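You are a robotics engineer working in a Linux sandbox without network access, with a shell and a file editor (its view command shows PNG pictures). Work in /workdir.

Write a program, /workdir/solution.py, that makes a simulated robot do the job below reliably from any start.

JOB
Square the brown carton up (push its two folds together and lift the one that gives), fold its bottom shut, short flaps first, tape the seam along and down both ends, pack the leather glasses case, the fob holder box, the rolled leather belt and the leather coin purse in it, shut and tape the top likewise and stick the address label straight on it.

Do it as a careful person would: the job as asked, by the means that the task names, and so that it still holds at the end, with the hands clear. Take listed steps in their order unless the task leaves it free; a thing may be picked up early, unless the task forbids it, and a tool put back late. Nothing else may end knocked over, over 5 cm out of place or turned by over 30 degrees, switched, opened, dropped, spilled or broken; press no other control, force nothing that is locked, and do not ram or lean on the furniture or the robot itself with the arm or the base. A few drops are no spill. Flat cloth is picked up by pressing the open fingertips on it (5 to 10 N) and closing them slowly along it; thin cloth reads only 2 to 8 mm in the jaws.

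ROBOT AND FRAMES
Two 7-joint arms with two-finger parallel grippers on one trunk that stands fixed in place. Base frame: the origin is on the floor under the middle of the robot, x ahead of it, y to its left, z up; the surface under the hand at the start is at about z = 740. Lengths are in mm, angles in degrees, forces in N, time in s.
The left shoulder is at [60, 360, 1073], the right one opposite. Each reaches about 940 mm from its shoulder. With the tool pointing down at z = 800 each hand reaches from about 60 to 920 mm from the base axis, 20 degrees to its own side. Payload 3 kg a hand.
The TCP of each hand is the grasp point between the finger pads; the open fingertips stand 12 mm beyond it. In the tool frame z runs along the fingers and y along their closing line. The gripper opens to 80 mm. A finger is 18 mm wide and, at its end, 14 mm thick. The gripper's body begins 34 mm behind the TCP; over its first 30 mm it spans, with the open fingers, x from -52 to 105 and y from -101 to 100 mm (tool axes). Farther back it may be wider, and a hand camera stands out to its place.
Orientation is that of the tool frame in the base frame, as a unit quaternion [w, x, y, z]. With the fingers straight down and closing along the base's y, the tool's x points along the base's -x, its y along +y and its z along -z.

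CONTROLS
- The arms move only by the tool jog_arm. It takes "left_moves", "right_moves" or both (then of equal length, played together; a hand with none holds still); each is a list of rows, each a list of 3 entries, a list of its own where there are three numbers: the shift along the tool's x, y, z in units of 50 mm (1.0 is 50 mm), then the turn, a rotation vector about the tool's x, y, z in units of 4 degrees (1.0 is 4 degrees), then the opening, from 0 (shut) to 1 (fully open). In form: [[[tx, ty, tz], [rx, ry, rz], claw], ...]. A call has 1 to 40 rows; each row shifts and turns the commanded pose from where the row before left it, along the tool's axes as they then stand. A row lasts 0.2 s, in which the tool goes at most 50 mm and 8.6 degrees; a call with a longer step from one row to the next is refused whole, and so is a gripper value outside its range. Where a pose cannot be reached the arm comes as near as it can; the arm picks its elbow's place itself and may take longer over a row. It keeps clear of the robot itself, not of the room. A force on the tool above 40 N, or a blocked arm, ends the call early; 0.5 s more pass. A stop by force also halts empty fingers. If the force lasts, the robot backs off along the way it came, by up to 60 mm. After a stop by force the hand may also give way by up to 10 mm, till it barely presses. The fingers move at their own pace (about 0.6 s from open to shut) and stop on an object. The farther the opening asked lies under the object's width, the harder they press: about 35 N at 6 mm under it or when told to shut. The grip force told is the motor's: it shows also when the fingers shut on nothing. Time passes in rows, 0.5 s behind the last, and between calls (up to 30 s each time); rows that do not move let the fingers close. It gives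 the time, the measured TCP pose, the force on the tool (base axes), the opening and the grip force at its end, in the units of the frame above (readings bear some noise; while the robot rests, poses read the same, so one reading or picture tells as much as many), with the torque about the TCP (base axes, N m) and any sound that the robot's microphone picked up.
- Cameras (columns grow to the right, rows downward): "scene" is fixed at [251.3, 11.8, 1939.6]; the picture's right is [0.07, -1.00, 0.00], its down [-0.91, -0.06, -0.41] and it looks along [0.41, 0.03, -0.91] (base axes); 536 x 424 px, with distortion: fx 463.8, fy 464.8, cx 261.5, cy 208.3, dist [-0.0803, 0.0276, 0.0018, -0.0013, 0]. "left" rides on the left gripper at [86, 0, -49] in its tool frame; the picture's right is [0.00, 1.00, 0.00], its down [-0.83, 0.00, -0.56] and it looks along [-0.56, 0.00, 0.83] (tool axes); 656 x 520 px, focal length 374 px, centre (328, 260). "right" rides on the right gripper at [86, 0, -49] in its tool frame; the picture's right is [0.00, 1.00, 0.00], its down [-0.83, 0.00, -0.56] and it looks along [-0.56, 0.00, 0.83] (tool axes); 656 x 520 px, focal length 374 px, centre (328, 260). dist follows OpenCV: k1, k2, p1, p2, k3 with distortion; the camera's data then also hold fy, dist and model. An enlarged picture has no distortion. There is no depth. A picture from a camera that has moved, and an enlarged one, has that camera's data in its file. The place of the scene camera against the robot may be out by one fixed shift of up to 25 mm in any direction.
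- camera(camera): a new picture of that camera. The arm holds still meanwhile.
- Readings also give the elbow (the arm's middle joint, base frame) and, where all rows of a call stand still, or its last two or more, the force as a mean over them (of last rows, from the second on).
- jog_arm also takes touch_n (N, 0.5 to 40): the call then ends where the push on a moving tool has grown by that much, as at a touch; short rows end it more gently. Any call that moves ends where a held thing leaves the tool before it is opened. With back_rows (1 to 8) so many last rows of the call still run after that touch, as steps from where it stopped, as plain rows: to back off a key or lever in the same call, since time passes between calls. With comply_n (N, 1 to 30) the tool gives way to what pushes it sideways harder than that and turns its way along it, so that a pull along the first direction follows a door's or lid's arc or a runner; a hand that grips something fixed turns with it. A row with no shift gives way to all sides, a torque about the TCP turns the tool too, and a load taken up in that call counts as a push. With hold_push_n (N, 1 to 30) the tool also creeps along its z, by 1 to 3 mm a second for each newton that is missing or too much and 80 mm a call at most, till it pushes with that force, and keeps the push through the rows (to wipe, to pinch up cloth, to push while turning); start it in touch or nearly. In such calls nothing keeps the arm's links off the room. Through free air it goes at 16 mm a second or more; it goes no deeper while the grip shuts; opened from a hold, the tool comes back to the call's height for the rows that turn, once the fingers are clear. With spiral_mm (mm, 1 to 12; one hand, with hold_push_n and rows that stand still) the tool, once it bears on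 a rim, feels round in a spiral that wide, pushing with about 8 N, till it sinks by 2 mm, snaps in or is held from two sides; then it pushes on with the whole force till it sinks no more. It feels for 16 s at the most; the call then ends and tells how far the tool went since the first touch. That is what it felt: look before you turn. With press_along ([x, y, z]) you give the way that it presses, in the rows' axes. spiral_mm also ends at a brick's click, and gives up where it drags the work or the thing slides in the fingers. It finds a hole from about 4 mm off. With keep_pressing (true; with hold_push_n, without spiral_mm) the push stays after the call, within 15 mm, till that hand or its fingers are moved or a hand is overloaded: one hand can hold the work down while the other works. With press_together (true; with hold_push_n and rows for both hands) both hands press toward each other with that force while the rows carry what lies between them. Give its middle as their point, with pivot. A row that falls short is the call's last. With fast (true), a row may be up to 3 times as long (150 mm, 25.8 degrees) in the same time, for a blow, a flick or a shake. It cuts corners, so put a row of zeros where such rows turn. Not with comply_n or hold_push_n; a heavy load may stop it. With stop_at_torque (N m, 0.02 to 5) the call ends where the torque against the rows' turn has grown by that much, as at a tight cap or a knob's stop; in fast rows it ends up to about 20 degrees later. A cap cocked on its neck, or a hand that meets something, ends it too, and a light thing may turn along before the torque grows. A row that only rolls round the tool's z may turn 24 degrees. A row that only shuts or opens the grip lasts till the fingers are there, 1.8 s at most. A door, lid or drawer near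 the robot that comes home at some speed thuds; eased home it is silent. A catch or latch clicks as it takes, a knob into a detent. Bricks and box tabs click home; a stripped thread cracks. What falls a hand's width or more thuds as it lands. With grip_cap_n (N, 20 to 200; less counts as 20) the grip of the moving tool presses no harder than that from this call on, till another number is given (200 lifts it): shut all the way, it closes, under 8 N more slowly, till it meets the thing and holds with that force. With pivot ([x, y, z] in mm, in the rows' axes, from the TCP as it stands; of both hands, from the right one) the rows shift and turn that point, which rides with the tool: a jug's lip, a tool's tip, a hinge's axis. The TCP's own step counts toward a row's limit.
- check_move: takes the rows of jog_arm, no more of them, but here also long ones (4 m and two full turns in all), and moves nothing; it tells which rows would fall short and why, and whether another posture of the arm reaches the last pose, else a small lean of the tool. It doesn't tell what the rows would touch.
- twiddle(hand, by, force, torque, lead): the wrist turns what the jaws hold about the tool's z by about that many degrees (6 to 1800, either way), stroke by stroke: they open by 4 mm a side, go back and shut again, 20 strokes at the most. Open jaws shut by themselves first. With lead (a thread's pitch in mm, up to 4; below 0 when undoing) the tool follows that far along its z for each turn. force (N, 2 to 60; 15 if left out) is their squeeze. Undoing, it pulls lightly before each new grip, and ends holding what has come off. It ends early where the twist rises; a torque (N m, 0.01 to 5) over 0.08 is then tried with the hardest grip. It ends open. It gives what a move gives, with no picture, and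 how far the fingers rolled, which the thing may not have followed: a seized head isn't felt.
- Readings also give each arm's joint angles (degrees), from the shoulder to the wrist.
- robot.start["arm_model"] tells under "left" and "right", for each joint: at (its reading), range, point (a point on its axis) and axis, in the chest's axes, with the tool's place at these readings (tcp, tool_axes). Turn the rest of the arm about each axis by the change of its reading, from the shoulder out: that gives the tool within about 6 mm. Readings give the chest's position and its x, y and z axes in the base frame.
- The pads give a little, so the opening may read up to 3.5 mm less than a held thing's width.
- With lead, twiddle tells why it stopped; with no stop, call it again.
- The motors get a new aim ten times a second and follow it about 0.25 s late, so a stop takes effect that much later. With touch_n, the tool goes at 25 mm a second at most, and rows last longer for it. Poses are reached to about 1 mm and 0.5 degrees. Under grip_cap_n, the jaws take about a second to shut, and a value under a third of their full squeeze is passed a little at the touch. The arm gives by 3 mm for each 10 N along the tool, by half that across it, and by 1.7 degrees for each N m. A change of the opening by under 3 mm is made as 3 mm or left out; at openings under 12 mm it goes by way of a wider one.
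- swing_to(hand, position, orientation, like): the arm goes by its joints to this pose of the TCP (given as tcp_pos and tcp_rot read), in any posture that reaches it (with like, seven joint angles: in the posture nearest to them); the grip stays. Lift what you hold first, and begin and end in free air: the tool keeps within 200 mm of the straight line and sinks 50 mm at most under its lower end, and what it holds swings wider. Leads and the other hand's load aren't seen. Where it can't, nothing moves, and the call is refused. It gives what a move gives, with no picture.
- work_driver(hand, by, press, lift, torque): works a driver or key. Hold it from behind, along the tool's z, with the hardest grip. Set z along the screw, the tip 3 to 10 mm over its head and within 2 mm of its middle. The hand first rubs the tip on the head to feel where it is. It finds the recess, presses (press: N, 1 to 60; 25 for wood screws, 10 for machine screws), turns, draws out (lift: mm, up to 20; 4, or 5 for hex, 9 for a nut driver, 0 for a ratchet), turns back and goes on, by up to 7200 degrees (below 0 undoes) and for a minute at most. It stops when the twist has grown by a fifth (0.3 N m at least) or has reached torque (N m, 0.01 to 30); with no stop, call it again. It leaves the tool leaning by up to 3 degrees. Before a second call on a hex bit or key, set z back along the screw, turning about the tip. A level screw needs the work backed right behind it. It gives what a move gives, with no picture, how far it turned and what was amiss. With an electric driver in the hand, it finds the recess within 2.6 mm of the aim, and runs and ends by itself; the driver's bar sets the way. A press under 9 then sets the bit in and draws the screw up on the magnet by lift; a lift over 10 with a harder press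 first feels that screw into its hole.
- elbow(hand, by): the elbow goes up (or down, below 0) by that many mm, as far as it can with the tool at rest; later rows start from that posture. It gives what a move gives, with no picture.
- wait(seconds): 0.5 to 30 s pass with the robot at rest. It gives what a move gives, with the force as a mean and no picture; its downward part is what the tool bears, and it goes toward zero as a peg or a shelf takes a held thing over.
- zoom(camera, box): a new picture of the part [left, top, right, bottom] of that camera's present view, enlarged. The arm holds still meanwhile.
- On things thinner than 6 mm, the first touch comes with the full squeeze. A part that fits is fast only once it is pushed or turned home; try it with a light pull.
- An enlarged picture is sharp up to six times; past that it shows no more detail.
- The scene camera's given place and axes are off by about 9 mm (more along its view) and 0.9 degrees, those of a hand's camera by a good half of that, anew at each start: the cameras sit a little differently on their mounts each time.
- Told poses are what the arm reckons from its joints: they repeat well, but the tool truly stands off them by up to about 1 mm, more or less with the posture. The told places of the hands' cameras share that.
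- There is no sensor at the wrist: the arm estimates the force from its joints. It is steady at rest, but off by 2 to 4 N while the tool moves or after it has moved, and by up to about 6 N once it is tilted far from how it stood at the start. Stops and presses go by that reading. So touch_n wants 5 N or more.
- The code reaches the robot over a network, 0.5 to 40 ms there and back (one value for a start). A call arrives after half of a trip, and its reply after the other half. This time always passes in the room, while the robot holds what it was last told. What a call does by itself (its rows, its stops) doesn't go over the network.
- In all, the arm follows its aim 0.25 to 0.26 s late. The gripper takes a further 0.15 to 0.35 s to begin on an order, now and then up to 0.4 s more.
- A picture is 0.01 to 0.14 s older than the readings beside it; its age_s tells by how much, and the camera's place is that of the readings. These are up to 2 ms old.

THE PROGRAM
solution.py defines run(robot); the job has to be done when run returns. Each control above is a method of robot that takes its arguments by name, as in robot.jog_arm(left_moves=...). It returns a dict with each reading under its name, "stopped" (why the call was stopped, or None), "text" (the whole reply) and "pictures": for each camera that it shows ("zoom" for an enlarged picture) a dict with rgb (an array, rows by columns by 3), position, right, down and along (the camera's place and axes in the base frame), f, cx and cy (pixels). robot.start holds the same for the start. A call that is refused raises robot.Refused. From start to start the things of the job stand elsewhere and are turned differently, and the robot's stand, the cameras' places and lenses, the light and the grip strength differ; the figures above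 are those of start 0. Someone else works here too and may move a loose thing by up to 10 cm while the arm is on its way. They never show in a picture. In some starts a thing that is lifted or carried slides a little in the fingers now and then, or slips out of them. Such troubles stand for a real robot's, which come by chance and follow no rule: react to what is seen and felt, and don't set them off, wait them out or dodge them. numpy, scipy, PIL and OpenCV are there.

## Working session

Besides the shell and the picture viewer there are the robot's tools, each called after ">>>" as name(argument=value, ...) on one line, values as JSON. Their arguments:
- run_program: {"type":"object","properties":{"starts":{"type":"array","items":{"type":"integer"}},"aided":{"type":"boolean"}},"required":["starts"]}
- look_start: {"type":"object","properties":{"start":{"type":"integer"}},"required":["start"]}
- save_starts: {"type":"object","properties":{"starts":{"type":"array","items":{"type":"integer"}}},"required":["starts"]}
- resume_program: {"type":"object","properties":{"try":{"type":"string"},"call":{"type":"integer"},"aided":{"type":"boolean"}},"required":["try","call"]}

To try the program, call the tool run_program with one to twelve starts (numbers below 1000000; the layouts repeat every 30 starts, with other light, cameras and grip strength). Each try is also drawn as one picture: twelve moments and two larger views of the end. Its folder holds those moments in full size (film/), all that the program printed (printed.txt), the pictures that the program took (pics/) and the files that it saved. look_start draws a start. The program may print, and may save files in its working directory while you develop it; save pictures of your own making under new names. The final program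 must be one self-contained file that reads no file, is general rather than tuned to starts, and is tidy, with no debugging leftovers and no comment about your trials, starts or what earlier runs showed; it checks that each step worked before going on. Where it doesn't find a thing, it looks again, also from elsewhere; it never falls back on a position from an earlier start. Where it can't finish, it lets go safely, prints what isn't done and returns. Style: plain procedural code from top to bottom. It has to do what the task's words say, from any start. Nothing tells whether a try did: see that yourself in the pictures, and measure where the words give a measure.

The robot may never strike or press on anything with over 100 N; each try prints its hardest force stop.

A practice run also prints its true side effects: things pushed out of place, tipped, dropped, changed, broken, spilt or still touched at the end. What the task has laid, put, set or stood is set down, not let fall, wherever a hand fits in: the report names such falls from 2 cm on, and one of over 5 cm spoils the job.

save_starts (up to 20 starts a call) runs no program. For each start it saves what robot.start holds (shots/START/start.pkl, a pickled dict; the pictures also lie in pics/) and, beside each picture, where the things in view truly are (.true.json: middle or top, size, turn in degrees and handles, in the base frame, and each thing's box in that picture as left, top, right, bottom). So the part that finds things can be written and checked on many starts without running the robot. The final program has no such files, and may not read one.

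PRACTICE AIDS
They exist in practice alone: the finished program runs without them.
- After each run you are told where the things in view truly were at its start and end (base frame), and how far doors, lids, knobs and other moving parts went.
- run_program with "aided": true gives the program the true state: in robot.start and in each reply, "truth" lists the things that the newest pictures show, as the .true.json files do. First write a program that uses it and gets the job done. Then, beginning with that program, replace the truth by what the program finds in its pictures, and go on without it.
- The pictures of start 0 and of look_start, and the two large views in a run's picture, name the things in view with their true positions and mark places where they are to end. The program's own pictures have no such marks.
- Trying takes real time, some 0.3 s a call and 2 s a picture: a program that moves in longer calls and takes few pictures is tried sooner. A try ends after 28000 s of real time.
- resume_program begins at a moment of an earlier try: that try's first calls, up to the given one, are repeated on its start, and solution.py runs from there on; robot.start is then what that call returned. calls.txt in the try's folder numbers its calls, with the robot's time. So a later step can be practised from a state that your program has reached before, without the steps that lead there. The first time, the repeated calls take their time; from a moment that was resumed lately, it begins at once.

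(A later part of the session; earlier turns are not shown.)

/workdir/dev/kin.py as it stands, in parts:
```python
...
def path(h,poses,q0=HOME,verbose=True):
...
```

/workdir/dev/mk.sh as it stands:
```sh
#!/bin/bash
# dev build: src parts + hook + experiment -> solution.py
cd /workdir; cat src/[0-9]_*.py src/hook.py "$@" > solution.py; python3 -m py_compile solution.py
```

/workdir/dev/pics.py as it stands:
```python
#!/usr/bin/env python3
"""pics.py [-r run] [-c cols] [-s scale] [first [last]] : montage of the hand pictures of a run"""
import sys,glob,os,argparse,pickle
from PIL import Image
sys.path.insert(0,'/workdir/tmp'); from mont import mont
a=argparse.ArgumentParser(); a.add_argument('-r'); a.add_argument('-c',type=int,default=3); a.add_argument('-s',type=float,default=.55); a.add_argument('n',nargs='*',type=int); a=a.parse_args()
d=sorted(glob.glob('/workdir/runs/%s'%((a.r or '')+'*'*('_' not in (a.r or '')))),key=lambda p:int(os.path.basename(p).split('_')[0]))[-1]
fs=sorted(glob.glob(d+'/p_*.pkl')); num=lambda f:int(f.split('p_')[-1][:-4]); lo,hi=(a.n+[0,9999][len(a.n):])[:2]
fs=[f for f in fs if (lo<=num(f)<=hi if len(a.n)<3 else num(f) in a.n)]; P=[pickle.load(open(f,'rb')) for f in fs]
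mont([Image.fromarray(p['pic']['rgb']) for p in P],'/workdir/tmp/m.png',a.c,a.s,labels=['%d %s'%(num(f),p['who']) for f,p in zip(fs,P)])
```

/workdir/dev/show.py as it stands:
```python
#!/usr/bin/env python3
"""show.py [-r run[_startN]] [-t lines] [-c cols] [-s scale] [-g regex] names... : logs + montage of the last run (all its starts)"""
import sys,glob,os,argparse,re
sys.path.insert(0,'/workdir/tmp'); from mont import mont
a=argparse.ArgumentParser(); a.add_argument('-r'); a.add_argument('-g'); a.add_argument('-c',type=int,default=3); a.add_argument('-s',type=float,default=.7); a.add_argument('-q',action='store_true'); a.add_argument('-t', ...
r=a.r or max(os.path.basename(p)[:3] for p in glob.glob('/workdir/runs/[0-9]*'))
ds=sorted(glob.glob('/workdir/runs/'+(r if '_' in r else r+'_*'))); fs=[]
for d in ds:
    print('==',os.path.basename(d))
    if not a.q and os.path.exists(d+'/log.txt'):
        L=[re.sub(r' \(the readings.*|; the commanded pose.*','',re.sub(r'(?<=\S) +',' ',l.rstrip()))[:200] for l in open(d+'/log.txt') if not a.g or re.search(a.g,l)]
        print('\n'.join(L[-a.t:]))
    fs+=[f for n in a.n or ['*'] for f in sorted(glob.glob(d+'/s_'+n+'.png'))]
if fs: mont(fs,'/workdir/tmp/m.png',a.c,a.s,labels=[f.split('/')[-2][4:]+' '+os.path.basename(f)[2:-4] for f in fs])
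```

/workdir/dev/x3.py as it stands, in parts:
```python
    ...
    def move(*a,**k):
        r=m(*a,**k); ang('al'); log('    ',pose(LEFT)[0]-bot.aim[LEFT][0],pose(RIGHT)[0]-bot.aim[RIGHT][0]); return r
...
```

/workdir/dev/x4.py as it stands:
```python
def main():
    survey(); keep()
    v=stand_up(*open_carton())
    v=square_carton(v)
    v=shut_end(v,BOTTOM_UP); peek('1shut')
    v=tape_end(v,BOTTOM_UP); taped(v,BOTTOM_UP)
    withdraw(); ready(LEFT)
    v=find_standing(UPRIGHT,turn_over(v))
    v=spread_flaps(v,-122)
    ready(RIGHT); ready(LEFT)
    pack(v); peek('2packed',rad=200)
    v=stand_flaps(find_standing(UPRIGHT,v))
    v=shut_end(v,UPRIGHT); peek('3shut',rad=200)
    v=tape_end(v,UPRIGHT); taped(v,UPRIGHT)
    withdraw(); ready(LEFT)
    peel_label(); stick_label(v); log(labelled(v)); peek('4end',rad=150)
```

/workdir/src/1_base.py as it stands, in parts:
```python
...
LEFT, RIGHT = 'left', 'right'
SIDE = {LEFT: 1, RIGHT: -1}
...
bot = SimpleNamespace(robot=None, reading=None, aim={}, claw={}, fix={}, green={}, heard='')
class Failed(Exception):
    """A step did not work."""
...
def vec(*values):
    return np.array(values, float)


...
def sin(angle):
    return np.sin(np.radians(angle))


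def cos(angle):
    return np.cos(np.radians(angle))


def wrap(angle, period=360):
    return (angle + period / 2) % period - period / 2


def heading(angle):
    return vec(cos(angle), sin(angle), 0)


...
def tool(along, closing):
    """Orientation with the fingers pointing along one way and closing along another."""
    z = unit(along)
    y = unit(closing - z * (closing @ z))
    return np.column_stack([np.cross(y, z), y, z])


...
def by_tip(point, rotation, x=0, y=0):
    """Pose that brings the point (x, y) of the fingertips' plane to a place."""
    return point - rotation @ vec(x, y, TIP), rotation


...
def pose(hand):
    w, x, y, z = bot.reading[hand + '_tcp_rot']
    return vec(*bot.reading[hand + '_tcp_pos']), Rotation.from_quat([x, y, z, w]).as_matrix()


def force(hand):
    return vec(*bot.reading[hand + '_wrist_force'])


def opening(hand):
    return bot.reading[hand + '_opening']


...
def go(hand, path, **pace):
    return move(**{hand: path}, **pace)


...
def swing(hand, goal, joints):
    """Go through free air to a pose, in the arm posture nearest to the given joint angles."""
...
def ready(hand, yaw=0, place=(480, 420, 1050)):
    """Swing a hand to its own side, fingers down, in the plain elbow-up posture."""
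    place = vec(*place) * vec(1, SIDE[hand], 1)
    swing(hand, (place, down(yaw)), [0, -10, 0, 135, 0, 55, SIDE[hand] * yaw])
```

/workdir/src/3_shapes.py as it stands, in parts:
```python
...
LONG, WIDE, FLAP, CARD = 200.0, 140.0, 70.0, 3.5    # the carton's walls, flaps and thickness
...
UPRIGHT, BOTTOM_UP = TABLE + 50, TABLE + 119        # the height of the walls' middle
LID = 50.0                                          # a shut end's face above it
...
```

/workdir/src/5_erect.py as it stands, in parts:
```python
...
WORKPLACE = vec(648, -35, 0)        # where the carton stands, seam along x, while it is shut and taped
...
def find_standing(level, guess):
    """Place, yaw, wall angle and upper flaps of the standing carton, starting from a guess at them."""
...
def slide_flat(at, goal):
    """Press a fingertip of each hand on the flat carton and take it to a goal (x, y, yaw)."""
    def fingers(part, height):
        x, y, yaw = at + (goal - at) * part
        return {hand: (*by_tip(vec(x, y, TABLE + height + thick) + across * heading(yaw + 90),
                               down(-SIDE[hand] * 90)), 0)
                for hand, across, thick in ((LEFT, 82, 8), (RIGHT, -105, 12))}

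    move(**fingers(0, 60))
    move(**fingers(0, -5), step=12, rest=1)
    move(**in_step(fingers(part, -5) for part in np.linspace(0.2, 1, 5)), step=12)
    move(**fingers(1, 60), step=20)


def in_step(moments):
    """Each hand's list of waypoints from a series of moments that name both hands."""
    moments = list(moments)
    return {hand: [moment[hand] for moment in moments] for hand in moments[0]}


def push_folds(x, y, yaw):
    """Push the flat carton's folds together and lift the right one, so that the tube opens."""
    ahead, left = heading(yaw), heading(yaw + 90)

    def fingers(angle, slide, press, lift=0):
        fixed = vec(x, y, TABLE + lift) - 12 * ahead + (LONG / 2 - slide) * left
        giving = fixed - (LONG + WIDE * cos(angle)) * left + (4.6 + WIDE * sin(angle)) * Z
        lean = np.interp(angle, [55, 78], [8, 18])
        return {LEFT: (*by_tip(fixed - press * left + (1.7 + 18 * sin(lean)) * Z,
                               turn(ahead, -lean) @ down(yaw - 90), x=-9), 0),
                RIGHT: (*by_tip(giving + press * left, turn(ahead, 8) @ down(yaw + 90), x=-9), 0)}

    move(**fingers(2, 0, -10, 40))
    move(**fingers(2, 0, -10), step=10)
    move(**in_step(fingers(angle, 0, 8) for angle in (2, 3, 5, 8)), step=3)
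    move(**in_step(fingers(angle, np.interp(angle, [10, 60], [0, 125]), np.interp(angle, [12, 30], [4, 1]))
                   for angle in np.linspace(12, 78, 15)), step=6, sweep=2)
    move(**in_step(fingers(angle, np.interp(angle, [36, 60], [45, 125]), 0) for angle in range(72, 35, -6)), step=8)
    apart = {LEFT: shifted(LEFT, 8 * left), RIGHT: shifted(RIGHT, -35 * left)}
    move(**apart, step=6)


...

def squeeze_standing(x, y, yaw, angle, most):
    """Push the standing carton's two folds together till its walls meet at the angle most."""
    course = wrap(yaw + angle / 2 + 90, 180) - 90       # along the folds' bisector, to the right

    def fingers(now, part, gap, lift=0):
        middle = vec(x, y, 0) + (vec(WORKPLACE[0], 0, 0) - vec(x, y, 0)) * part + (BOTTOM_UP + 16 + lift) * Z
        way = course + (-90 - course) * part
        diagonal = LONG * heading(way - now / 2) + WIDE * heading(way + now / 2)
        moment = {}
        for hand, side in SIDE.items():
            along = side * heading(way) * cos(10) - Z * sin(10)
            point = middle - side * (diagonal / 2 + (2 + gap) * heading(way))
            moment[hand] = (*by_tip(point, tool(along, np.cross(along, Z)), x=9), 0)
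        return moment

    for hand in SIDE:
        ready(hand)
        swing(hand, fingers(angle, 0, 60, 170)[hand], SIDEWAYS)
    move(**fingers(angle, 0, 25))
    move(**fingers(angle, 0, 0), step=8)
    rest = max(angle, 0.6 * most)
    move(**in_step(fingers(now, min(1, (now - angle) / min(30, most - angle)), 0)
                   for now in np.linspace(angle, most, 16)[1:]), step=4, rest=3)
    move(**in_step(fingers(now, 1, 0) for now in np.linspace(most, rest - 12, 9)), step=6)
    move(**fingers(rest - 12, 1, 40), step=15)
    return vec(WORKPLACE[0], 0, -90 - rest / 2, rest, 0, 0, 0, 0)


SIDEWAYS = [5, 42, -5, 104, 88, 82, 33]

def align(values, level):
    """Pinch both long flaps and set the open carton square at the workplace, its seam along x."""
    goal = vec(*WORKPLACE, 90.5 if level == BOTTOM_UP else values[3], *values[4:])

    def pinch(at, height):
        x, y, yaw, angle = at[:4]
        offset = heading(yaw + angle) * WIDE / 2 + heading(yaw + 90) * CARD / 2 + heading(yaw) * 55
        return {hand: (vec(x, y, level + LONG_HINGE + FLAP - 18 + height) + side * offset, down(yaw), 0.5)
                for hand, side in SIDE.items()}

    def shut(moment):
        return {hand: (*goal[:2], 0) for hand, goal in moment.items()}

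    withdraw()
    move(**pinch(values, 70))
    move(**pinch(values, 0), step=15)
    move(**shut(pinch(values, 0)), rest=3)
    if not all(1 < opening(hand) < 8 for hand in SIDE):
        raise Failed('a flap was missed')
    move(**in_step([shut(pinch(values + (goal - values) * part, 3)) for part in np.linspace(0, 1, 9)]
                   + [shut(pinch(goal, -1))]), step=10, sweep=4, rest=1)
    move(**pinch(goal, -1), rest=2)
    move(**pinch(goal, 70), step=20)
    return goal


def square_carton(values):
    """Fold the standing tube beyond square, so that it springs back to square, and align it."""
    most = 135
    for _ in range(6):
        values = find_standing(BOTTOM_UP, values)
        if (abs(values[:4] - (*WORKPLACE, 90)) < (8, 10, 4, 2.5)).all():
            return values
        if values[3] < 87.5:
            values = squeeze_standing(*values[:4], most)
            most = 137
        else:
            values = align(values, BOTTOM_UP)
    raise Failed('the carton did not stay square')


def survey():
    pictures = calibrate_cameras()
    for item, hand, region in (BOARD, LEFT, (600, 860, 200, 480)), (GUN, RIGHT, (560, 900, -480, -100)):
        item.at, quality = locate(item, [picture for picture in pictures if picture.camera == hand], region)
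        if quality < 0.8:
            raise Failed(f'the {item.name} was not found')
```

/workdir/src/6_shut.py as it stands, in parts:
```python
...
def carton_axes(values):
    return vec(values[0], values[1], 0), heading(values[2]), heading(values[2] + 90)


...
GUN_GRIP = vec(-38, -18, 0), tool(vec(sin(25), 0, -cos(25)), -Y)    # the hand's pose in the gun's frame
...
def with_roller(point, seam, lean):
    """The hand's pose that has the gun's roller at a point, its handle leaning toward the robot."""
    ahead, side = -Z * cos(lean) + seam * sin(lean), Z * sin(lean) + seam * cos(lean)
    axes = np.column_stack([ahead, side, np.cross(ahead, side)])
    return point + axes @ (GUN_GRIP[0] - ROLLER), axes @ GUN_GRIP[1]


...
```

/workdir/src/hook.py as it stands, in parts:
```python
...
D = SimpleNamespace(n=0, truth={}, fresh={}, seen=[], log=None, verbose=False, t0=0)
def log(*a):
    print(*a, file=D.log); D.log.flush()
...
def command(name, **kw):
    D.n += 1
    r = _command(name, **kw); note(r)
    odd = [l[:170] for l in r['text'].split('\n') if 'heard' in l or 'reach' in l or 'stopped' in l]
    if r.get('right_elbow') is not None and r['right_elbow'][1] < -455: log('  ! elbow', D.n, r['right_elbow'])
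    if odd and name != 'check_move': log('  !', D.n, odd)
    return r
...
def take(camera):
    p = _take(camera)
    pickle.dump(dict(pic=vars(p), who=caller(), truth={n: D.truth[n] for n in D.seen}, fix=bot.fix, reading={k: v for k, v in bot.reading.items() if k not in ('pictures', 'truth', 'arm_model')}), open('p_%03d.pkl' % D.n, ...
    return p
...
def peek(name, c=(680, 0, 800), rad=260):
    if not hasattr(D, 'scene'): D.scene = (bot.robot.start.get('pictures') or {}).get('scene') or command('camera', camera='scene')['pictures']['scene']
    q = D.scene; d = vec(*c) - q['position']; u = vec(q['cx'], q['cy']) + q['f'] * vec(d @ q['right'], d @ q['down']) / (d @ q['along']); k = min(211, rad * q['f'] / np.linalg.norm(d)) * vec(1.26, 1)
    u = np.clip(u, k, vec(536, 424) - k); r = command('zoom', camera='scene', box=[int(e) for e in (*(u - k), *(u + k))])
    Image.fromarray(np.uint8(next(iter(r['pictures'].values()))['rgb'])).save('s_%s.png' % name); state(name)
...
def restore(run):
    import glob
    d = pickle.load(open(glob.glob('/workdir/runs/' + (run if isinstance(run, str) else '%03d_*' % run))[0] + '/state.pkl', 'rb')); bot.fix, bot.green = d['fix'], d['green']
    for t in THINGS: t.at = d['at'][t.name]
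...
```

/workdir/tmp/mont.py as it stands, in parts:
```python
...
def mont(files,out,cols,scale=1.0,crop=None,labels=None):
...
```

```bash
cd /workdir
python3 - <<'E'
s=open('src/5_erect.py').read()
s=s.replace("""    move(**fingers(0, 60))
    move(**fingers(0, -5), step=12, rest=1)
""","""    move(**fingers(0, 60))
    move(**fingers(0, 7), step=12)
    move(**fingers(0, -5), step=2, rest=1)
""")
s=s.replace("""    move(**fingers(2, 0, -10), step=10)
""","""    move(**fingers(2, 0, -10, 14), step=10)
    move(**fingers(2, 0, -10), step=2)
""")
a=s.index("def squeeze_standing"); b=s.index("SIDEWAYS = ")
s=s[:a]+'''def squeeze_standing(x, y, yaw, angle):
    """Push the standing carton's two folds together, far beyond square, and hold them till the creases take."""
    course = wrap(yaw + angle / 2 + 90, 180) - 90       # along the folds' bisector, to the right

    def fingers(now, part, gap, lift=0):
        middle = vec(x, y, 0) + (vec(WORKPLACE[0], 0, 0) - vec(x, y, 0)) * part + (BOTTOM_UP + 16 + lift) * Z
        way = course + (-90 - course) * part
        diagonal = LONG * heading(way - now / 2) + WIDE * heading(way + now / 2)
        moment = {}
        for hand, side in SIDE.items():
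            along = side * heading(way) * cos(10) - Z * sin(10)
            point = middle - side * (diagonal / 2 + (2 + gap) * heading(way))
            moment[hand] = (*by_tip(point, tool(along, np.cross(along, Z)), x=9), 0)
        return moment

    for hand in SIDE:
        ready(hand)
        swing(hand, fingers(angle, 0, 60, 170)[hand], SIDEWAYS)
    move(**fingers(angle, 0, 25))
    move(**fingers(angle, 0, 0), step=8)
    move(**in_step(fingers(now, min(1, (now - angle) / 30), 0) for now in np.linspace(angle, 135, 16)[1:]), step=4)
    command('wait', seconds=30)
    move(**in_step(fingers(now, 1, 0) for now in np.linspace(135, 80, 9)), step=6)
    move(**fingers(80, 1, 40), step=15)
    return vec(WORKPLACE[0], 0, -138, 96, 0, 0, 0, 0)


'''+s[b:]
a=s.index("def square_carton"); b=s.index("def survey")
s=s[:a]+'''def set_square(values, level):
    """Align the open carton till it stands square at the workplace."""
    for _ in range(4):
        if (abs(values[:4] - (*WORKPLACE, 90.5)) < (8, 10, 4, 2.5)).all():
            return values
        values = find_standing(level, align(values, level))
    raise Failed('the carton did not stay square')


def square_carton(values):
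    """Crease the standing tube so that it springs back to square."""
    values = find_standing(BOTTOM_UP, values)
    for _ in range(3):
        if values[3] < 95:
            values = find_standing(BOTTOM_UP, squeeze_standing(*values[:4]))
    return set_square(values, BOTTOM_UP)


'''+s[b:]
s=s.replace("goal = vec(*WORKPLACE, 90.5 if level","goal = vec(*WORKPLACE, 91.5 if level")
open('src/5_erect.py','w').write(s)
E
dev/mk.sh dev/x4.py
```

```text
(no output)
```

>>> run_program(starts=[0,1,6], aided=true)

```text
start 0: the program ran to its end; ended at 218 s after 102 calls; force stops 1, the hardest at 40 N; side effects: carton left bottom is still touched; carton right bottom is still touched; picture: runs/091_start0/film.png
truly, at the start (base frame, mm): leather glasses case middle [831.0, 333.0, 761.0], turned -95.0 degrees; brown carton inside top [676.0, 53.0, 813.0], turned -82.0 degrees; fob holder box middle [736.0, 336.0, 763.0], turned -88.0 degrees; rolled leather belt middle [642.0, 389.0, 760.0], turned 118.0 degrees; leather coin purse middle [642.0, 289.0, 757.0], turned -4.0 degrees; address label middle [746.0, -430.0, 815.0], turned -55.0 degrees; brown carton back bottom flap middle [653.0, -91.0, 751.0], turned to 0.0 degrees (shut 90.0, open 0.0); brown carton back wall middle [736.0, -80.0, 751.0], turned to 178.0 degrees (shut 90.0, open 0.0); red tape gun middle [732.0, -251.0, 769.0], turned 1.0 degrees; brown carton front bottom flap middle [634.0, 47.0, 742.0], turned to 0.0 degrees (shut 90.0, open 0.0); brown carton left bottom flap middle [634.0, 78.0, 748.0], turned to 0.0 degrees (shut 90.0, open 0.0); brown carton back top flap middle [819.0, -68.0, 751.0], turned to 0.0 degrees (shut 90.0, open 0.0); brown carton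 left wall middle [713.0, 89.0, 748.0], turned to 2.0 degrees (shut 90.0, open 0.0)
truly, at the end (base frame, mm): brown carton middle [668.0, 32.0, 859.0], turned 172.0 degrees; leather glasses case middle [831.0, 333.0, 761.0], turned -95.0 degrees; brown carton inside top [657.0, -39.0, 901.0], turned 172.0 degrees; fob holder box middle [736.0, 336.0, 763.0], turned -88.0 degrees; rolled leather belt middle [642.0, 389.0, 760.0], turned 118.0 degrees; leather coin purse middle [642.0, 289.0, 757.0], turned -4.0 degrees; address label middle [746.0, -430.0, 815.0], turned -55.0 degrees; brown carton right bottom flap middle [585.0, -30.0, 916.0], turned to 69.8 degrees (shut 90.0, open 0.0); brown carton left bottom flap middle [721.0, -46.0, 915.0], turned to 70.1 degrees (shut 90.0, open 0.0); brown carton right wall middle [552.0, -23.0, 859.0], turned to 86.2 degrees (shut 90.0, open 0.0); brown carton left wall middle [754.0, -53.0, 859.0], turned to 86.2 degrees (shut 90.0, open 0.0); brown carton back bottom flap middle [638.0, -110.0, 943.0], turned to -2.9 degrees (shut 90.0, open 0.0); brown carton front bottom flap middle [668.0, 34.0, 943.0], turned to -2.9 degrees (shut 90.0, open 0.0); brown carton right top flap middle [552.0, -23.0, 779.0], turned to 0.1 degrees (shut 90.0, open 0.0); brown carton back wall middle [638.0, -108.0, 859.0], turned to 93.8 degrees (shut 90.0, open 0.0); brown carton left top flap middle [754.0, -53.0, 779.0], turned to 0.0 degrees (shut 90.0, open 0.0)
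truly, parts that move: brown carton back bottom flap turns from 90 (shut) to 0 (open) degrees: 0 at the start, -6.7 to 0.2 on the way, -2.9 at the end; brown carton back wall turns from 90 (shut) to 0 (open) degrees: 178 at the start, 45 to 178 on the way, 93.8 at the end; brown carton front bottom flap turns from 90 (shut) to 0 (open) degrees: 0 at the start, -2.9 to 0 on the way, -2.9 at the end; brown carton left bottom flap turns from 90 (shut) to 0 (open) degrees: 0 at the start, 0 to 70.1 on the way, 70.1 at the end; brown carton back top flap turns from 90 (shut) to 0 (open) degrees: 0 at the start, -0.1 to 0.2 on the way, 0.2 at the end; brown carton left wall turns from 90 (shut) to 0 (open) degrees: 2 at the start, 2 to 135 on the way, 86.2 at the end; brown carton left top flap turns from 90 (shut) to 0 (open) degrees: 0 at the start, 0 to 0 on the way, 0 at the end; brown carton front top flap turns from 90 (shut) to 0 (open) degrees: 0 at the start, 0 to 1.7 on the way, 0.6 at the end

start 1: the program ran to its end; ended at 346 s after 150 calls; force stops 1, the hardest at 43 N; side effects: carton front bottom is still touched; tape gun is still touched; picture: runs/091_start1/film.png
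truly, at the start (base frame, mm): brown carton middle [688.0, 81.0, 742.0], turned -68.0 degrees; leather glasses case middle [832.0, 339.0, 761.0], turned -87.0 degrees; brown carton inside top [649.0, 65.0, 813.0], turned -68.0 degrees; fob holder box middle [738.0, 329.0, 763.0], turned -80.0 degrees; rolled leather belt middle [638.0, 369.0, 760.0], turned 126.0 degrees; leather coin purse middle [651.0, 270.0, 757.0], turned 4.0 degrees; address label middle [783.0, -413.0, 815.0], turned -104.0 degrees; brown carton back bottom flap middle [662.0, -80.0, 751.0], turned to 0.0 degrees (shut 90.0, open 0.0); brown carton right bottom flap middle [676.0, -107.0, 744.0], turned to -0.0 degrees (shut 90.0, open 0.0); brown carton front bottom flap middle [610.0, 50.0, 742.0], turned to 0.0 degrees (shut 90.0, open 0.0); red tape gun middle [732.0, -253.0, 769.0], turned 2.0 degrees; brown carton back wall middle [739.0, -50.0, 751.0], turned to 178.0 degrees (shut 90.0, open 0.0); brown carton left bottom flap middle [603.0, 79.0, 748.0], turned to 0.0 degrees (shut 90.0, open 0.0); order board middle [738.0, 329.0, 743.0], turned -84.0 degrees; brown carton left wall middle [677.0, 109.0, 748.0], turned to 2.0 degrees (shut 90.0, open 0.0); brown carton back top flap middle [817.0, -19.0, 751.0], turned to 0.0 degrees (shut 90.0, open 0.0)
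truly, at the end (base frame, mm): brown carton middle [661.0, 43.0, 859.0], turned 175.0 degrees; leather glasses case middle [832.0, 339.0, 761.0], turned -87.0 degrees; brown carton inside top [655.0, -29.0, 901.0], turned 175.0 degrees; fob holder box middle [738.0, 329.0, 763.0], turned -80.0 degrees; rolled leather belt middle [638.0, 369.0, 760.0], turned 126.0 degrees; leather coin purse middle [651.0, 270.0, 757.0], turned 4.0 degrees; address label middle [783.0, -413.0, 815.0], turned -104.0 degrees; brown carton front bottom flap middle [658.0, 7.0, 907.0], turned to 90.3 degrees (shut 90.0, open 0.0); red tape gun middle [493.0, -27.0, 1051.0], turned -23.0 degrees; brown carton right bottom flap middle [589.0, -24.0, 903.0], turned to 90.0 degrees (shut 90.0, open 0.0); brown carton back bottom flap middle [651.0, -65.0, 907.0], turned to 90.4 degrees (shut 90.0, open 0.0); brown carton left bottom flap middle [721.0, -34.0, 903.0], turned to 90.0 degrees (shut 90.0, open 0.0); brown carton right wall middle [553.0, -21.0, 859.0], turned to 89.5 degrees (shut 90.0, open 0.0); brown carton left wall middle [756.0, -38.0, 859.0], turned to 89.5 degrees (shut 90.0, open 0.0); brown carton back wall middle [648.0, -101.0, 859.0], turned to 90.5 degrees (shut 90.0, open 0.0); brown carton front top flap middle [661.0, 42.0, 775.0], turned to 1.1 degrees (shut 90.0, open 0.0)
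truly, parts that move: brown carton back bottom flap turns from 90 (shut) to 0 (open) degrees: 0 at the start, -6.6 to 90.4 on the way, 90.4 at the end; brown carton right bottom flap turns from 90 (shut) to 0 (open) degrees: -0 at the start, -0 to 120.3 on the way, 90 at the end; brown carton front bottom flap turns from 90 (shut) to 0 (open) degrees: 0 at the start, -7.8 to 90.3 on the way, 90.3 at the end; brown carton back wall turns from 90 (shut) to 0 (open) degrees: 178 at the start, 45 to 178 on the way, 90.5 at the end; brown carton left bottom flap turns from 90 (shut) to 0 (open) degrees: 0 at the start, 0 to 121.7 on the way, 90 at the end; brown carton left wall turns from 90 (shut) to 0 (open) degrees: 2 at the start, 2 to 135 on the way, 89.5 at the end; brown carton back top flap turns from 90 (shut) to 0 (open) degrees: 0 at the start, -0.1 to 1.6 on the way, 0.8 at the end; brown carton left top flap turns from 90 (shut) to 0 (open) degrees: 0 at the start, -0.1 to 0 on the way, -0.1 at the end

start 6: the program ran to its end; ended at 386 s after 178 calls; force stops 0; side effects: tape gun was pushed out of place; order label is still touched; picture: runs/091_start6/film.png
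truly, at the start (base frame, mm): brown carton middle [710.0, 84.0, 742.0], turned -113.0 degrees; leather glasses case middle [835.0, 342.0, 761.0], turned -94.0 degrees; brown carton inside top [671.0, 100.0, 813.0], turned -113.0 degrees; fob holder box middle [740.0, 345.0, 763.0], turned -87.0 degrees; rolled leather belt middle [646.0, 397.0, 760.0], turned 119.0 degrees; leather coin purse middle [647.0, 297.0, 757.0], turned -3.0 degrees; address label middle [788.0, -418.0, 815.0], turned -120.0 degrees; brown carton right bottom flap middle [570.0, -42.0, 744.0], turned to -0.0 degrees (shut 90.0, open 0.0); brown carton back bottom flap middle [578.0, -13.0, 751.0], turned to 0.0 degrees (shut 90.0, open 0.0); brown carton back wall middle [656.0, -45.0, 751.0], turned to 178.0 degrees (shut 90.0, open 0.0); order board middle [740.0, 345.0, 743.0], turned -91.0 degrees; brown carton left bottom flap middle [648.0, 142.0, 748.0], turned to 0.0 degrees (shut 90.0, open 0.0); brown carton back top flap middle [733.0, -78.0, 751.0], turned to 0.0 degrees (shut 90.0, open 0.0); brown carton front bottom flap middle [632.0, 116.0, 742.0], turned to 0.0 degrees (shut 90.0, open 0.0); brown carton left wall middle [721.0, 111.0, 748.0], turned to 2.0 degrees (shut 90.0, open 0.0); red tape gun middle [728.0, -249.0, 769.0], turned -1.0 degrees
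truly, at the end (base frame, mm): brown carton middle [663.0, 42.0, 859.0], turned 177.0 degrees; leather glasses case middle [835.0, 342.0, 761.0], turned -94.0 degrees; brown carton inside top [659.0, -30.0, 901.0], turned 177.0 degrees; fob holder box middle [740.0, 345.0, 763.0], turned -87.0 degrees; rolled leather belt middle [646.0, 397.0, 760.0], turned 119.0 degrees; leather coin purse middle [647.0, 297.0, 757.0], turned -3.0 degrees; address label middle [788.0, -418.0, 815.0], turned -120.0 degrees; red tape gun middle [745.0, -304.0, 769.0], turned 12.0 degrees; label feeder middle [810.0, -431.0, 777.0], turned -120.0 degrees; brown carton back top flap middle [650.0, -101.0, 775.0], turned to 0.8 degrees (shut 90.0, open 0.0); brown carton back wall middle [650.0, -101.0, 859.0], turned to 92.5 degrees (shut 90.0, open 0.0); brown carton back bottom flap middle [651.0, -79.0, 935.0], turned to 39.5 degrees (shut 90.0, open 0.0); brown carton left bottom flap middle [723.0, -32.0, 904.0], turned to 88.4 degrees (shut 90.0, open 0.0); brown carton right top flap middle [555.0, -24.0, 779.0], turned to 0.3 degrees (shut 90.0, open 0.0); brown carton right bottom flap middle [590.0, -28.0, 904.0], turned to 88.2 degrees (shut 90.0, open 0.0); brown carton right wall middle [555.0, -24.0, 859.0], turned to 87.5 degrees (shut 90.0, open 0.0)
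truly, parts that move: brown carton right bottom flap turns from 90 (shut) to 0 (open) degrees: -0 at the start, -0 to 119.2 on the way, 88.2 at the end; brown carton back bottom flap turns from 90 (shut) to 0 (open) degrees: 0 at the start, -7.2 to 90.2 on the way, 39.5 at the end; brown carton back wall turns from 90 (shut) to 0 (open) degrees: 178 at the start, 45 to 178 on the way, 92.5 at the end; brown carton left bottom flap turns from 90 (shut) to 0 (open) degrees: 0 at the start, 0 to 119.7 on the way, 88.4 at the end; brown carton back top flap turns from 90 (shut) to 0 (open) degrees: 0 at the start, 0 to 1.8 on the way, 0.8 at the end; brown carton front bottom flap turns from 90 (shut) to 0 (open) degrees: 0 at the start, -7.3 to 90.3 on the way, 45.4 at the end; brown carton left wall turns from 90 (shut) to 0 (open) degrees: 2 at the start, 2 to 135 on the way, 87.5 at the end; brown carton left top flap turns from 90 (shut) to 0 (open) degrees: 0 at the start, -0.1 to 0 on the way, -0.1 at the end
```

```bash
cd /workdir; python3 dev/show.py -g 'standing \[|FAIL|!|taped|slip|real|True|False' -c 4 -s .6
```

```text
== 091_start0
  see 69 standing [643 -5 90 37 0 0 1 1] q1.7 err [1. 0.8] yaw -0.3 ang 38
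  see 85 standing [645 0 41 98 1 1 0 0] q1.6 err [-0.8 0.6] yaw 0.5 ang 98
  see 97 standing [648 -34 0 91 2 1 1 0] q1.5 err [0.6 0.6] yaw 0.3 ang 91
  ! 101 ['stopped in row 20 (left hand): the force on the tool passed its limit at 40 N
  FAIL fold_short_flaps:775 [ 35 17 3 123 12 29 -62] [ 12 47 9 72 15 59 -80] [538.6 -16.6 926.1] [767.4 -72.5 928.3] F [-5. 4.3 7.1] [-1.2 -5.4 6.2]
FAILED stopped in row 20 (left hand): the force on the tool passed its limit at 40 N
real s 202 robot s 218 calls 102
== 091_start1
  see 69 standing [643 -5 90 37 1 0 0 1] q1.7 err [0.1 0.3] yaw -0.2 ang 37
  see 85 standing [645 -1 40 99 1 2 0 0] q1.5 err [-0.6 -0.8] yaw 0.0 ang 98
  see 97 standing [647 -36 0 89 3 1 1 0] q1.4 err [ 0.8 -0.5] yaw 0.4 ang 88
  see 121 standing [655 -31 -4 88 41 89 44 89] q1.7 err [-0.6 -0.6] yaw -0.6 ang 88 bb=39 fb=45 lb=87 rb=87
  slip 141 1941
  ! 142 ['heard: rip']
  ! 143 ['heard: rip, rip']
  ! 146 ['heard: rip, rip, rip, rip, rip, rip']
  ! 147 ['heard: rip']
  ! 148 ['heard: rip']
  ! 149 ['stopped in row 26 (right hand): the force on the tool passed its limit at 43 N
  FAIL lay_tape:947 [ 12 -14 21 146 101 45 -144] [ 449.9 -19.2 1068.1] F [2.4 0. 6.9]
FAILED stopped in row 26 (right hand): the force on the tool passed its limit at 43 N
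real s 362 robot s 346 calls 150
== 091_start6
  see 113 standing [643 -6 -90 37 1 0 0 1] q1.7 err [-0.6 -1.2] yaw 0.1 ang 37
  see 129 standing [644 0 39 98 1 1 0 0] q1.5 err [-2.1 -0.4] yaw -0.6 ang 98
  see 141 standing [649 -35 0 91 2 0 0 0] q1.5 err [-0.8 -0.7] yaw 0.3 ang 91
  see 165 standing [656 -32 -3 88 40 88 45 86] q1.7 err [-1. -2.1] yaw -0.1 ang 88 bb=39 fb=45 lb=88 rb=88
  ! 177 ["stopped in row 7 (right hand): the force on the tool changed by as much as was asked
FAILED the tape gun was missed
real s 358 robot s 386 calls 178
```

```bash
cd /workdir; python3 dev/show.py -r 091_start6 -t 70 | cut -c1-150 | grep -v slide_flat | head -70; python3 dev/pics.py -r 091_start6 166; sed -n '/^def fold_short_flaps/,/^def on_flap_edge/p' runs/065*/solution.py
```

```text
== 091_start6
  see 28 order board [738.2 344.7 -1.3] q1.7 err [-1.8 -0.3 -0.3]
  see 28 tape gun [ 727.1 -249.2 -0.5] q1.5 err [-0.9 -0.2 0.5]
  see 33 lying [708. 82.9 -22.8 3. ] q1.6 err [-2. -1.1 0.2 1. ]
  see 43 lying [614.4 103.8 -1.1 3.3] q1.6 err [-95.6 19.8 21.9 1.3]
  see 55 lying [608.3 -23.4 1.8 3.8] q1.6 err [-1.7 -0.4 -0.2 1.8]
  see 65 lying [613.2 98.8 -0.3 3.4] q1.6 err [ 3.2 121.8 -2.3 1.4]
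  see 77 lying [610.9 -27.1 0.3 4. ] q1.6 err [-2.1 -0.1 0.3 2. ]
  see 87 lying [613.3 97.6 -0.6 3. ] q1.6 err [ 0.3 124.6 -0.6 1. ]
91 push_folds:615 l (603 208 755) e(0 8 -0) F(-0 15 1) o0
91 push_folds:615 r (599 -151 774) e(0 -8 -1) F(3 -14 -0) o0
92 push_folds:616 l (603 87 758) e(2 3 2) F(-0 6 3) o0
92 push_folds:616 r (599 -169 893) e(1 -3 1) F(2 -6 1) o0
  see 99 lying [612.3 50.7 -1.1 31.5] q1.5 err [-0.7 77.7 -1.1 1.4]
106 stand_up:663 r (688 -0 965) e(0 -0 6) F(3 -1 9) o3
107 stand_up:664 r (688 -0 965) e(0 -0 6) F(3 0 1) o32
  see 113 standing [643 -6 -90 37 1 0 0 1] q1.7 err [-0.6 -1.2] yaw 0.1 ang 37
  see 129 standing [644 0 39 98 1 1 0 0] q1.5 err [-2.1 -0.4] yaw -0.6 ang 98
  see 141 standing [649 -35 0 91 2 0 0 0] q1.5 err [-0.8 -0.7] yaw 0.3 ang 91
145 fold_short_flaps:775 l (534 -17 905) e(1 1 5) F(0 2 9) o80
145 fold_short_flaps:775 r (765 -69 904) e(-0 -0 3) F(3 -1 10) o80
148 fold_short_flaps:779 l (648 -6 907) e(-1 -0 4) F(0 -2 9) o80
151 fold_long_flaps:816 r (694 -68 975) e(2 -1 6) F(5 -1 7) o0
153 fold_long_flaps:819 r (693 -41 923) e(2 -2 5) F(3 -4 7) o0
158 fold_long_flaps:824 l (649 -29 923) e(0 2 5) F(-0 5 10) o0
  see 165 standing [656 -32 -3 88 40 88 45 86] q1.7 err [-1. -2.1] yaw -0.1 ang 88 bb=39 fb=45 lb=88 rb=88
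  ## 166 1shut @663,42,859 y177.0 t90 bbf=39 bw=92 fbf=45 lbf=88 rbf=88
  see 171 tape gun [ 744.9 -305.1 12.8] q1.8 err [-0.1 -1.1 0.8]
172 pick_gun:874 r (658 -344 887) e(-0 -0 0) F(3 -2 -1) o56 [ -7 20 10 132 19 4 -209]
  see 173 tape gun [ 744.8 -305. 12. ] q1.8 err [-0.2 -1. -0. ]
  see 175 tape gun [ 744.9 -305. 12. ] q1.8 err [-0.1 -1. -0. ]
  ! 177 ["stopped in row 7 (right hand): the force on the tool changed by as much as was asked
177 pick_gun:882 r (708 -331 778) e(0 0 0) F(0 1 1) o56
FAILED the tape gun was missed
  ## 178 fail @663,42,859 y177.0 t90 bbf=39 bw=92 lbf=88
real s 358 robot s 386 calls 178
def fold_short_flaps(values, level, depth):
    """Each hand bends one short flap beyond level with the inner one of its open fingers."""
    middle, seam, left = carton_axes(values)

    def fingers(inward, up, lean=0, sink=0):
        moment = {}
        for hand, end in (LEFT, -1), (RIGHT, 1):
            point = middle + end * ((LONG / 2 - inward) * seam - 15 * left)
            point[2] = level + SHORT_HINGE + up - sink * depth[hand]
            rotation = turn(seam, 12 * end) @ turn(left, -lean * (end > 0)) @ tool(-Z, -end * seam)
            moment[hand] = (*by_tip(point, rotation, y=47), 1)
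        return moment

    withdraw()
    move(**fingers(-24, 105, 15))
    move(**fingers(-24, 60, 15), step=25)
    move(**in_step([fingers(-5, 56, 15), fingers(12, 30, 10), fingers(26, 3), fingers(31, 0, sink=1)]), step=6)
    move(**in_step([fingers(24, 30), fingers(5, 100, 15)]), step=15)


def on_flap_edge(hand, values, level, fold, depth):
```

View /workdir/tmp/m.png

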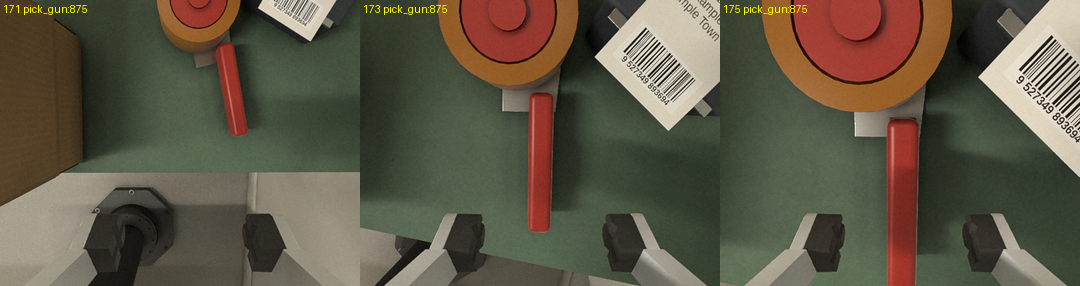

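```bash
cd /workdir; python3 dev/show.py -r 091_start1 -t 22 | cut -c1-150; sed -n 140,150p runs/091_start1/calls.txt | tr '\n' ';'; grep -n '' runs/082*/log.txt | sed -n 8,45p | cut -c1-120; python3 - <<'E'
import sys,glob; sys.path.insert(0,'tmp'); from mont import mont
mont(sorted(glob.glob('runs/091_start1/film/*'))[-2:]+['runs/091_start1/s_fail.png'],'tmp/m.png',3,1)
E
```

```text
== 091_start1
109 fold_long_flaps:819 r (690 -39 923) e(1 -0 5) F(-1 -0 6) o0
114 fold_long_flaps:824 l (648 -30 923) e(1 2 5) F(1 5 8) o0
  see 121 standing [655 -31 -4 88 41 89 44 89] q1.7 err [-0.6 -0.6] yaw -0.6 ang 88 bb=39 fb=45 lb=87 rb=87
  ## 122 1shut @662,41,859 y177.0 t90 bbf=39 bw=91 fbf=45 lbf=87 rbf=87
  see 127 tape gun [ 732.2 -252.8 2.3] q1.8 err [0.2 0.2 0.3]
  see 129 tape gun [ 731.4 -253.6 2.5] q1.8 err [-0.6 -0.6 0.5]
  see 131 tape gun [ 731.8 -253.2 2.1] q1.7 err [-0.2 -0.2 0.1]
139 lay_tape:930 l (591 -28 922) e(-1 -1 8) F(-4 -1 16) o14
  slip 141 1941
  ! 142 ['heard: rip']
  ! 143 ['heard: rip, rip']
143 lay_tape:939 r (745 -37 1102) e(-1 -0 5) F(2 0 6) o22
145 lay_tape:942 l (648 30 924) e(-1 0 9) F(-3 2 21) o80
  ! 146 ['heard: rip, rip, rip, rip, rip, rip']
  ! 147 ['heard: rip']
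  ! 148 ['heard: rip']
148 lay_tape:944 r (427 -16 1006) e(-1 0 2) F(-0 0 7) o29 [ 10 -10 27 154 139 49 -211]
  ! 149 ['stopped in row 26 (right hand): the force on the tool passed its limit at 43 N
  FAIL lay_tape:947 [ 12 -14 21 146 101 45 -144] [ 449.9 -19.2 1068.1] F [2.4 0. 6.9]
FAILED stopped in row 26 (right hand): the force on the tool passed its limit at 43 N
  ## 150 fail @661,43,859 y175.0 t90 bbf=90 bw=90 fbf=90 lbf=90 rbf=90
real s 362 robot s 346 calls 150
140 305.8 s jog_arm;141 305.8 s camera;142 308.1 s jog_arm;143 314.5 s jog_arm;144 320.3 s jog_arm;145 322.0 s jog_arm;146 330.6 s jog_arm;147 332.7 s jog_arm;148 340.1 s jog_arm;149 345.9 s jog_arm;150 345.9 s zoom;8:  see 9 tape gun [ 727.6 -253.1    2.6] q1.8 err [ 0.6  0.9 -0.4]
9:10 pick_gun:877 r (673 -274 805) e(-0 0 -0) F(0 0 0) o56 
10:11 pick_gun:878 r (690 -272 769) e(-0 0 -0) F(1 2 -1) o56 
11:12 pick_gun:879 r (690 -272 769) e(-0 0 -0) F(-0 1 -1) o22 
12:14 pick_gun:883 r (690 -273 988) e(-1 -0 -1) F(0 0 -4) o22 
13:15 lay_tape:924 r (742 -190 1053) e(0 0 -0) F(4 1 -2) o22 
14:16 lay_tape:925 l (588 -35 926) e(0 0 -0) F(-1 1 1) o80 
15:17 lay_tape:926 l (588 -35 854) e(1 -0 9) F(-3 2 18) o15 
16:18 lay_tape:927 r (807 -34 971) e(-0 1 -0) F(1 3 -3) o22 
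17:  slip 19 1234
18:  ! 20 ['heard: rip']
19:20 lay_tape:931 r (789 -35 972) e(2 -0 1) F(9 3 -2) o22 
20:  ! 21 ['heard: rip, rip, rip, rip']
21:21 lay_tape:935 r (741 -35 1031) e(-1 -0 3) F(4 4 5) o22 
22:22 lay_tape:937 l (641 26 875) e(0 -0 -0) F(-2 0 2) o80 
23:23 lay_tape:938 l (641 26 855) e(0 0 9) F(-4 2 21) o79 
24:  ! 24 ['heard: rip, rip, rip, rip, rip']
25:  ! 25 ['heard: rip']
26:25 lay_tape:939 r (464 -35 1009) e(-1 0 2) F(4 2 2) o22 
27:  ! 26 ['heard: rip, rip, snap, rip']
28:  ! 27 ['heard: snap']
29:27 lay_tape:944 r (445 -35 949) e(-1 0 -0) F(-1 4 -3) o22 
30:28 lay_tape:944 r (445 -35 976) e(-0 0 1) F(0 4 -2) o22 
31:29 lay_tape:947 r (474 -35 1063) e(-1 -0 1) F(2 1 -3) o22 
32:30 lay_tape:948 l (641 226 976) e(-0 -0 1) F(2 -1 -0) o80 
33:32 return_gun:890 r (690 -273 794) e(-1 -0 -0) F(1 0 -4) o22 
34:  ! 33 ["stopped in row 12 (right hand): the force on the tool changed by as much as was asked; the commanded pose no
35:33 return_gun:891 r (690 -272 768) e(0 0 0) F(0 0 -2) o22 
36:34 return_gun:892 r (690 -272 768) e(0 0 0) F(0 0 0) o48 
37:35 return_gun:893 r (640 -275 877) e(0 0 -1) F(1 1 -1) o48 
38:36 withdraw:522 l (642 239 1060) e(0 -1 0) F(3 -2 -1) o80 
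39:36 withdraw:522 r (641 -275 1060) e(1 -0 0) F(-1 -0 2) o80 
40:  see 40 standing [652 -35   0  90  90  90  83  90] q1.7 err [ 0.2 -0.9] yaw 0.3 ang 90 bt=90 ft=90 lt=90 rt=90
41:  q [ 29  11   0  97   0  71 -37] [ 15   6   8 105  -1  69 -42]
42:  taped 48 True [70 66 66 66 66 68 72 72 70 69 74 69 96 97]
43:real s 138 robot s 770 calls 48
```

View /workdir/tmp/m.png

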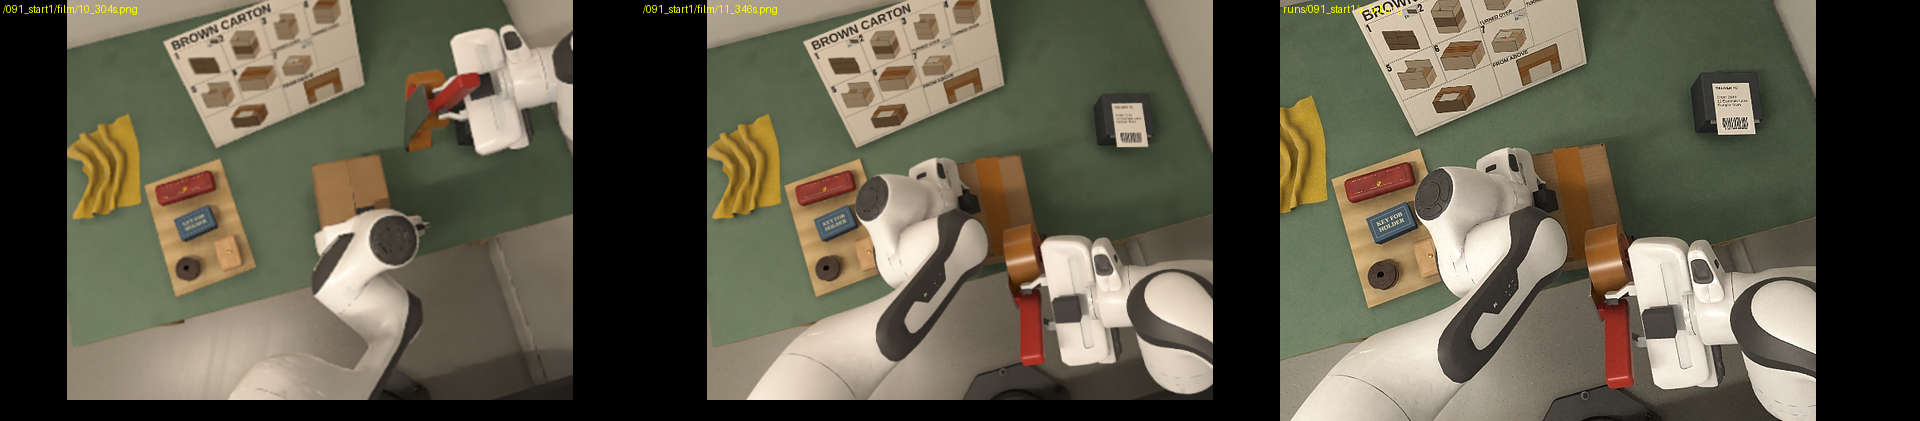

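```bash
cd /workdir; cat > dev/x3.py <<'E'
def gun(tag):
    command('camera',camera='scene'); t=D.truth['red tape gun']; p,R=pose(RIGHT); A=R@GUN_GRIP[1].T; c=p-A@GUN_GRIP[0]
    log(tag,'d',vec(*t['centre'])-c,t.get('tilt'),t.get('foot_top_z'),'F',force(RIGHT),'T',np.round(vec(*bot.reading['right_torque'])*10),'o',opening(RIGHT),bot.reading['right_gripper_force'],'j7',bot.reading['right_joint angles'][6],D.truth['brown carton']['centre'])
def main():
    restore('091_start1')
    v=vec(655,-31,-4,88,41,89,44,89); middle,seam,left=carton_axes(v); top,wall=BOTTOM_UP+LID,103.5
    def roller(along, up, lean=0): return with_roller(middle + along * seam + (top + up) * Z, seam, lean)
    gun('0')
    for a,l in (-20,25),(-60,33),(-96,40):
        go(RIGHT,roller(a,8,l),step=6,sweep=3); gun(a)
    for g,u,l in (1, 5, 43), (7, 0, 46), (8, -8, 49), (2, -14, 52), (0, -20, 53), (0, -40, 53):
        go(RIGHT,roller(-wall-g,u,l),step=3,sweep=1.5); gun((g,u))
        if u in (0,-14,-40): peek('%02d'%-u,c=(540,-30,930),rad=110)
E
dev/mk.sh dev/x3.py
```

```text
(no output)
```

>>> resume_program(try="091_start1", call=145, aided=true)

```text
start 1: the program ran to its end; ended at 344 s after 23 calls; force stops 0; side effects: carton front bottom is still touched; tape gun is still touched; picture: runs/092_start1/film.png
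truly, at the start (base frame, mm): brown carton middle [688.0, 81.0, 742.0], turned -68.0 degrees; leather glasses case middle [832.0, 339.0, 761.0], turned -87.0 degrees; brown carton inside top [649.0, 65.0, 813.0], turned -68.0 degrees; fob holder box middle [738.0, 329.0, 763.0], turned -80.0 degrees; rolled leather belt middle [638.0, 369.0, 760.0], turned 126.0 degrees; leather coin purse middle [651.0, 270.0, 757.0], turned 4.0 degrees; address label middle [783.0, -413.0, 815.0], turned -104.0 degrees; brown carton back bottom flap middle [662.0, -80.0, 751.0], turned to 0.0 degrees (shut 90.0, open 0.0); brown carton right bottom flap middle [676.0, -107.0, 744.0], turned to -0.0 degrees (shut 90.0, open 0.0); brown carton front bottom flap middle [610.0, 50.0, 742.0], turned to 0.0 degrees (shut 90.0, open 0.0); red tape gun middle [732.0, -253.0, 769.0], turned 2.0 degrees; brown carton back wall middle [739.0, -50.0, 751.0], turned to 178.0 degrees (shut 90.0, open 0.0); brown carton left bottom flap middle [603.0, 79.0, 748.0], turned to 0.0 degrees (shut 90.0, open 0.0); order board middle [738.0, 329.0, 743.0], turned -84.0 degrees; brown carton left wall middle [677.0, 109.0, 748.0], turned to 2.0 degrees (shut 90.0, open 0.0); brown carton back top flap middle [817.0, -19.0, 751.0], turned to 0.0 degrees (shut 90.0, open 0.0)
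truly, at the end (base frame, mm): brown carton middle [661.0, 43.0, 859.0], turned 175.0 degrees; leather glasses case middle [832.0, 339.0, 761.0], turned -87.0 degrees; brown carton inside top [655.0, -29.0, 901.0], turned 175.0 degrees; fob holder box middle [738.0, 329.0, 763.0], turned -80.0 degrees; rolled leather belt middle [638.0, 369.0, 760.0], turned 126.0 degrees; leather coin purse middle [651.0, 270.0, 757.0], turned 4.0 degrees; address label middle [783.0, -413.0, 815.0], turned -104.0 degrees; brown carton front bottom flap middle [658.0, 7.0, 907.0], turned to 90.3 degrees (shut 90.0, open 0.0); red tape gun middle [469.0, -19.0, 1006.0], turned -9.0 degrees; brown carton right bottom flap middle [589.0, -24.0, 903.0], turned to 90.0 degrees (shut 90.0, open 0.0); brown carton back bottom flap middle [651.0, -65.0, 907.0], turned to 90.3 degrees (shut 90.0, open 0.0); brown carton left bottom flap middle [721.0, -34.0, 903.0], turned to 90.0 degrees (shut 90.0, open 0.0); brown carton right wall middle [553.0, -20.0, 859.0], turned to 89.5 degrees (shut 90.0, open 0.0); brown carton left wall middle [756.0, -38.0, 859.0], turned to 89.5 degrees (shut 90.0, open 0.0); brown carton back wall middle [648.0, -100.0, 859.0], turned to 90.5 degrees (shut 90.0, open 0.0); brown carton front top flap middle [661.0, 42.0, 775.0], turned to 1.2 degrees (shut 90.0, open 0.0)
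truly, parts that move: brown carton back bottom flap turns from 90 (shut) to 0 (open) degrees: 0 at the start, -6.6 to 90.4 on the way, 90.3 at the end; brown carton right bottom flap turns from 90 (shut) to 0 (open) degrees: -0 at the start, -0 to 120.3 on the way, 90 at the end; brown carton front bottom flap turns from 90 (shut) to 0 (open) degrees: 0 at the start, -7.8 to 90.3 on the way, 90.3 at the end; brown carton back wall turns from 90 (shut) to 0 (open) degrees: 178 at the start, 45 to 178 on the way, 90.5 at the end; brown carton left bottom flap turns from 90 (shut) to 0 (open) degrees: 0 at the start, 0 to 121.7 on the way, 90 at the end; brown carton left wall turns from 90 (shut) to 0 (open) degrees: 2 at the start, 2 to 135 on the way, 89.5 at the end; brown carton back top flap turns from 90 (shut) to 0 (open) degrees: 0 at the start, -1.1 to 1.6 on the way, 0.8 at the end; brown carton left top flap turns from 90 (shut) to 0 (open) degrees: 0 at the start, -0.1 to 0 on the way, -0.1 at the end
```

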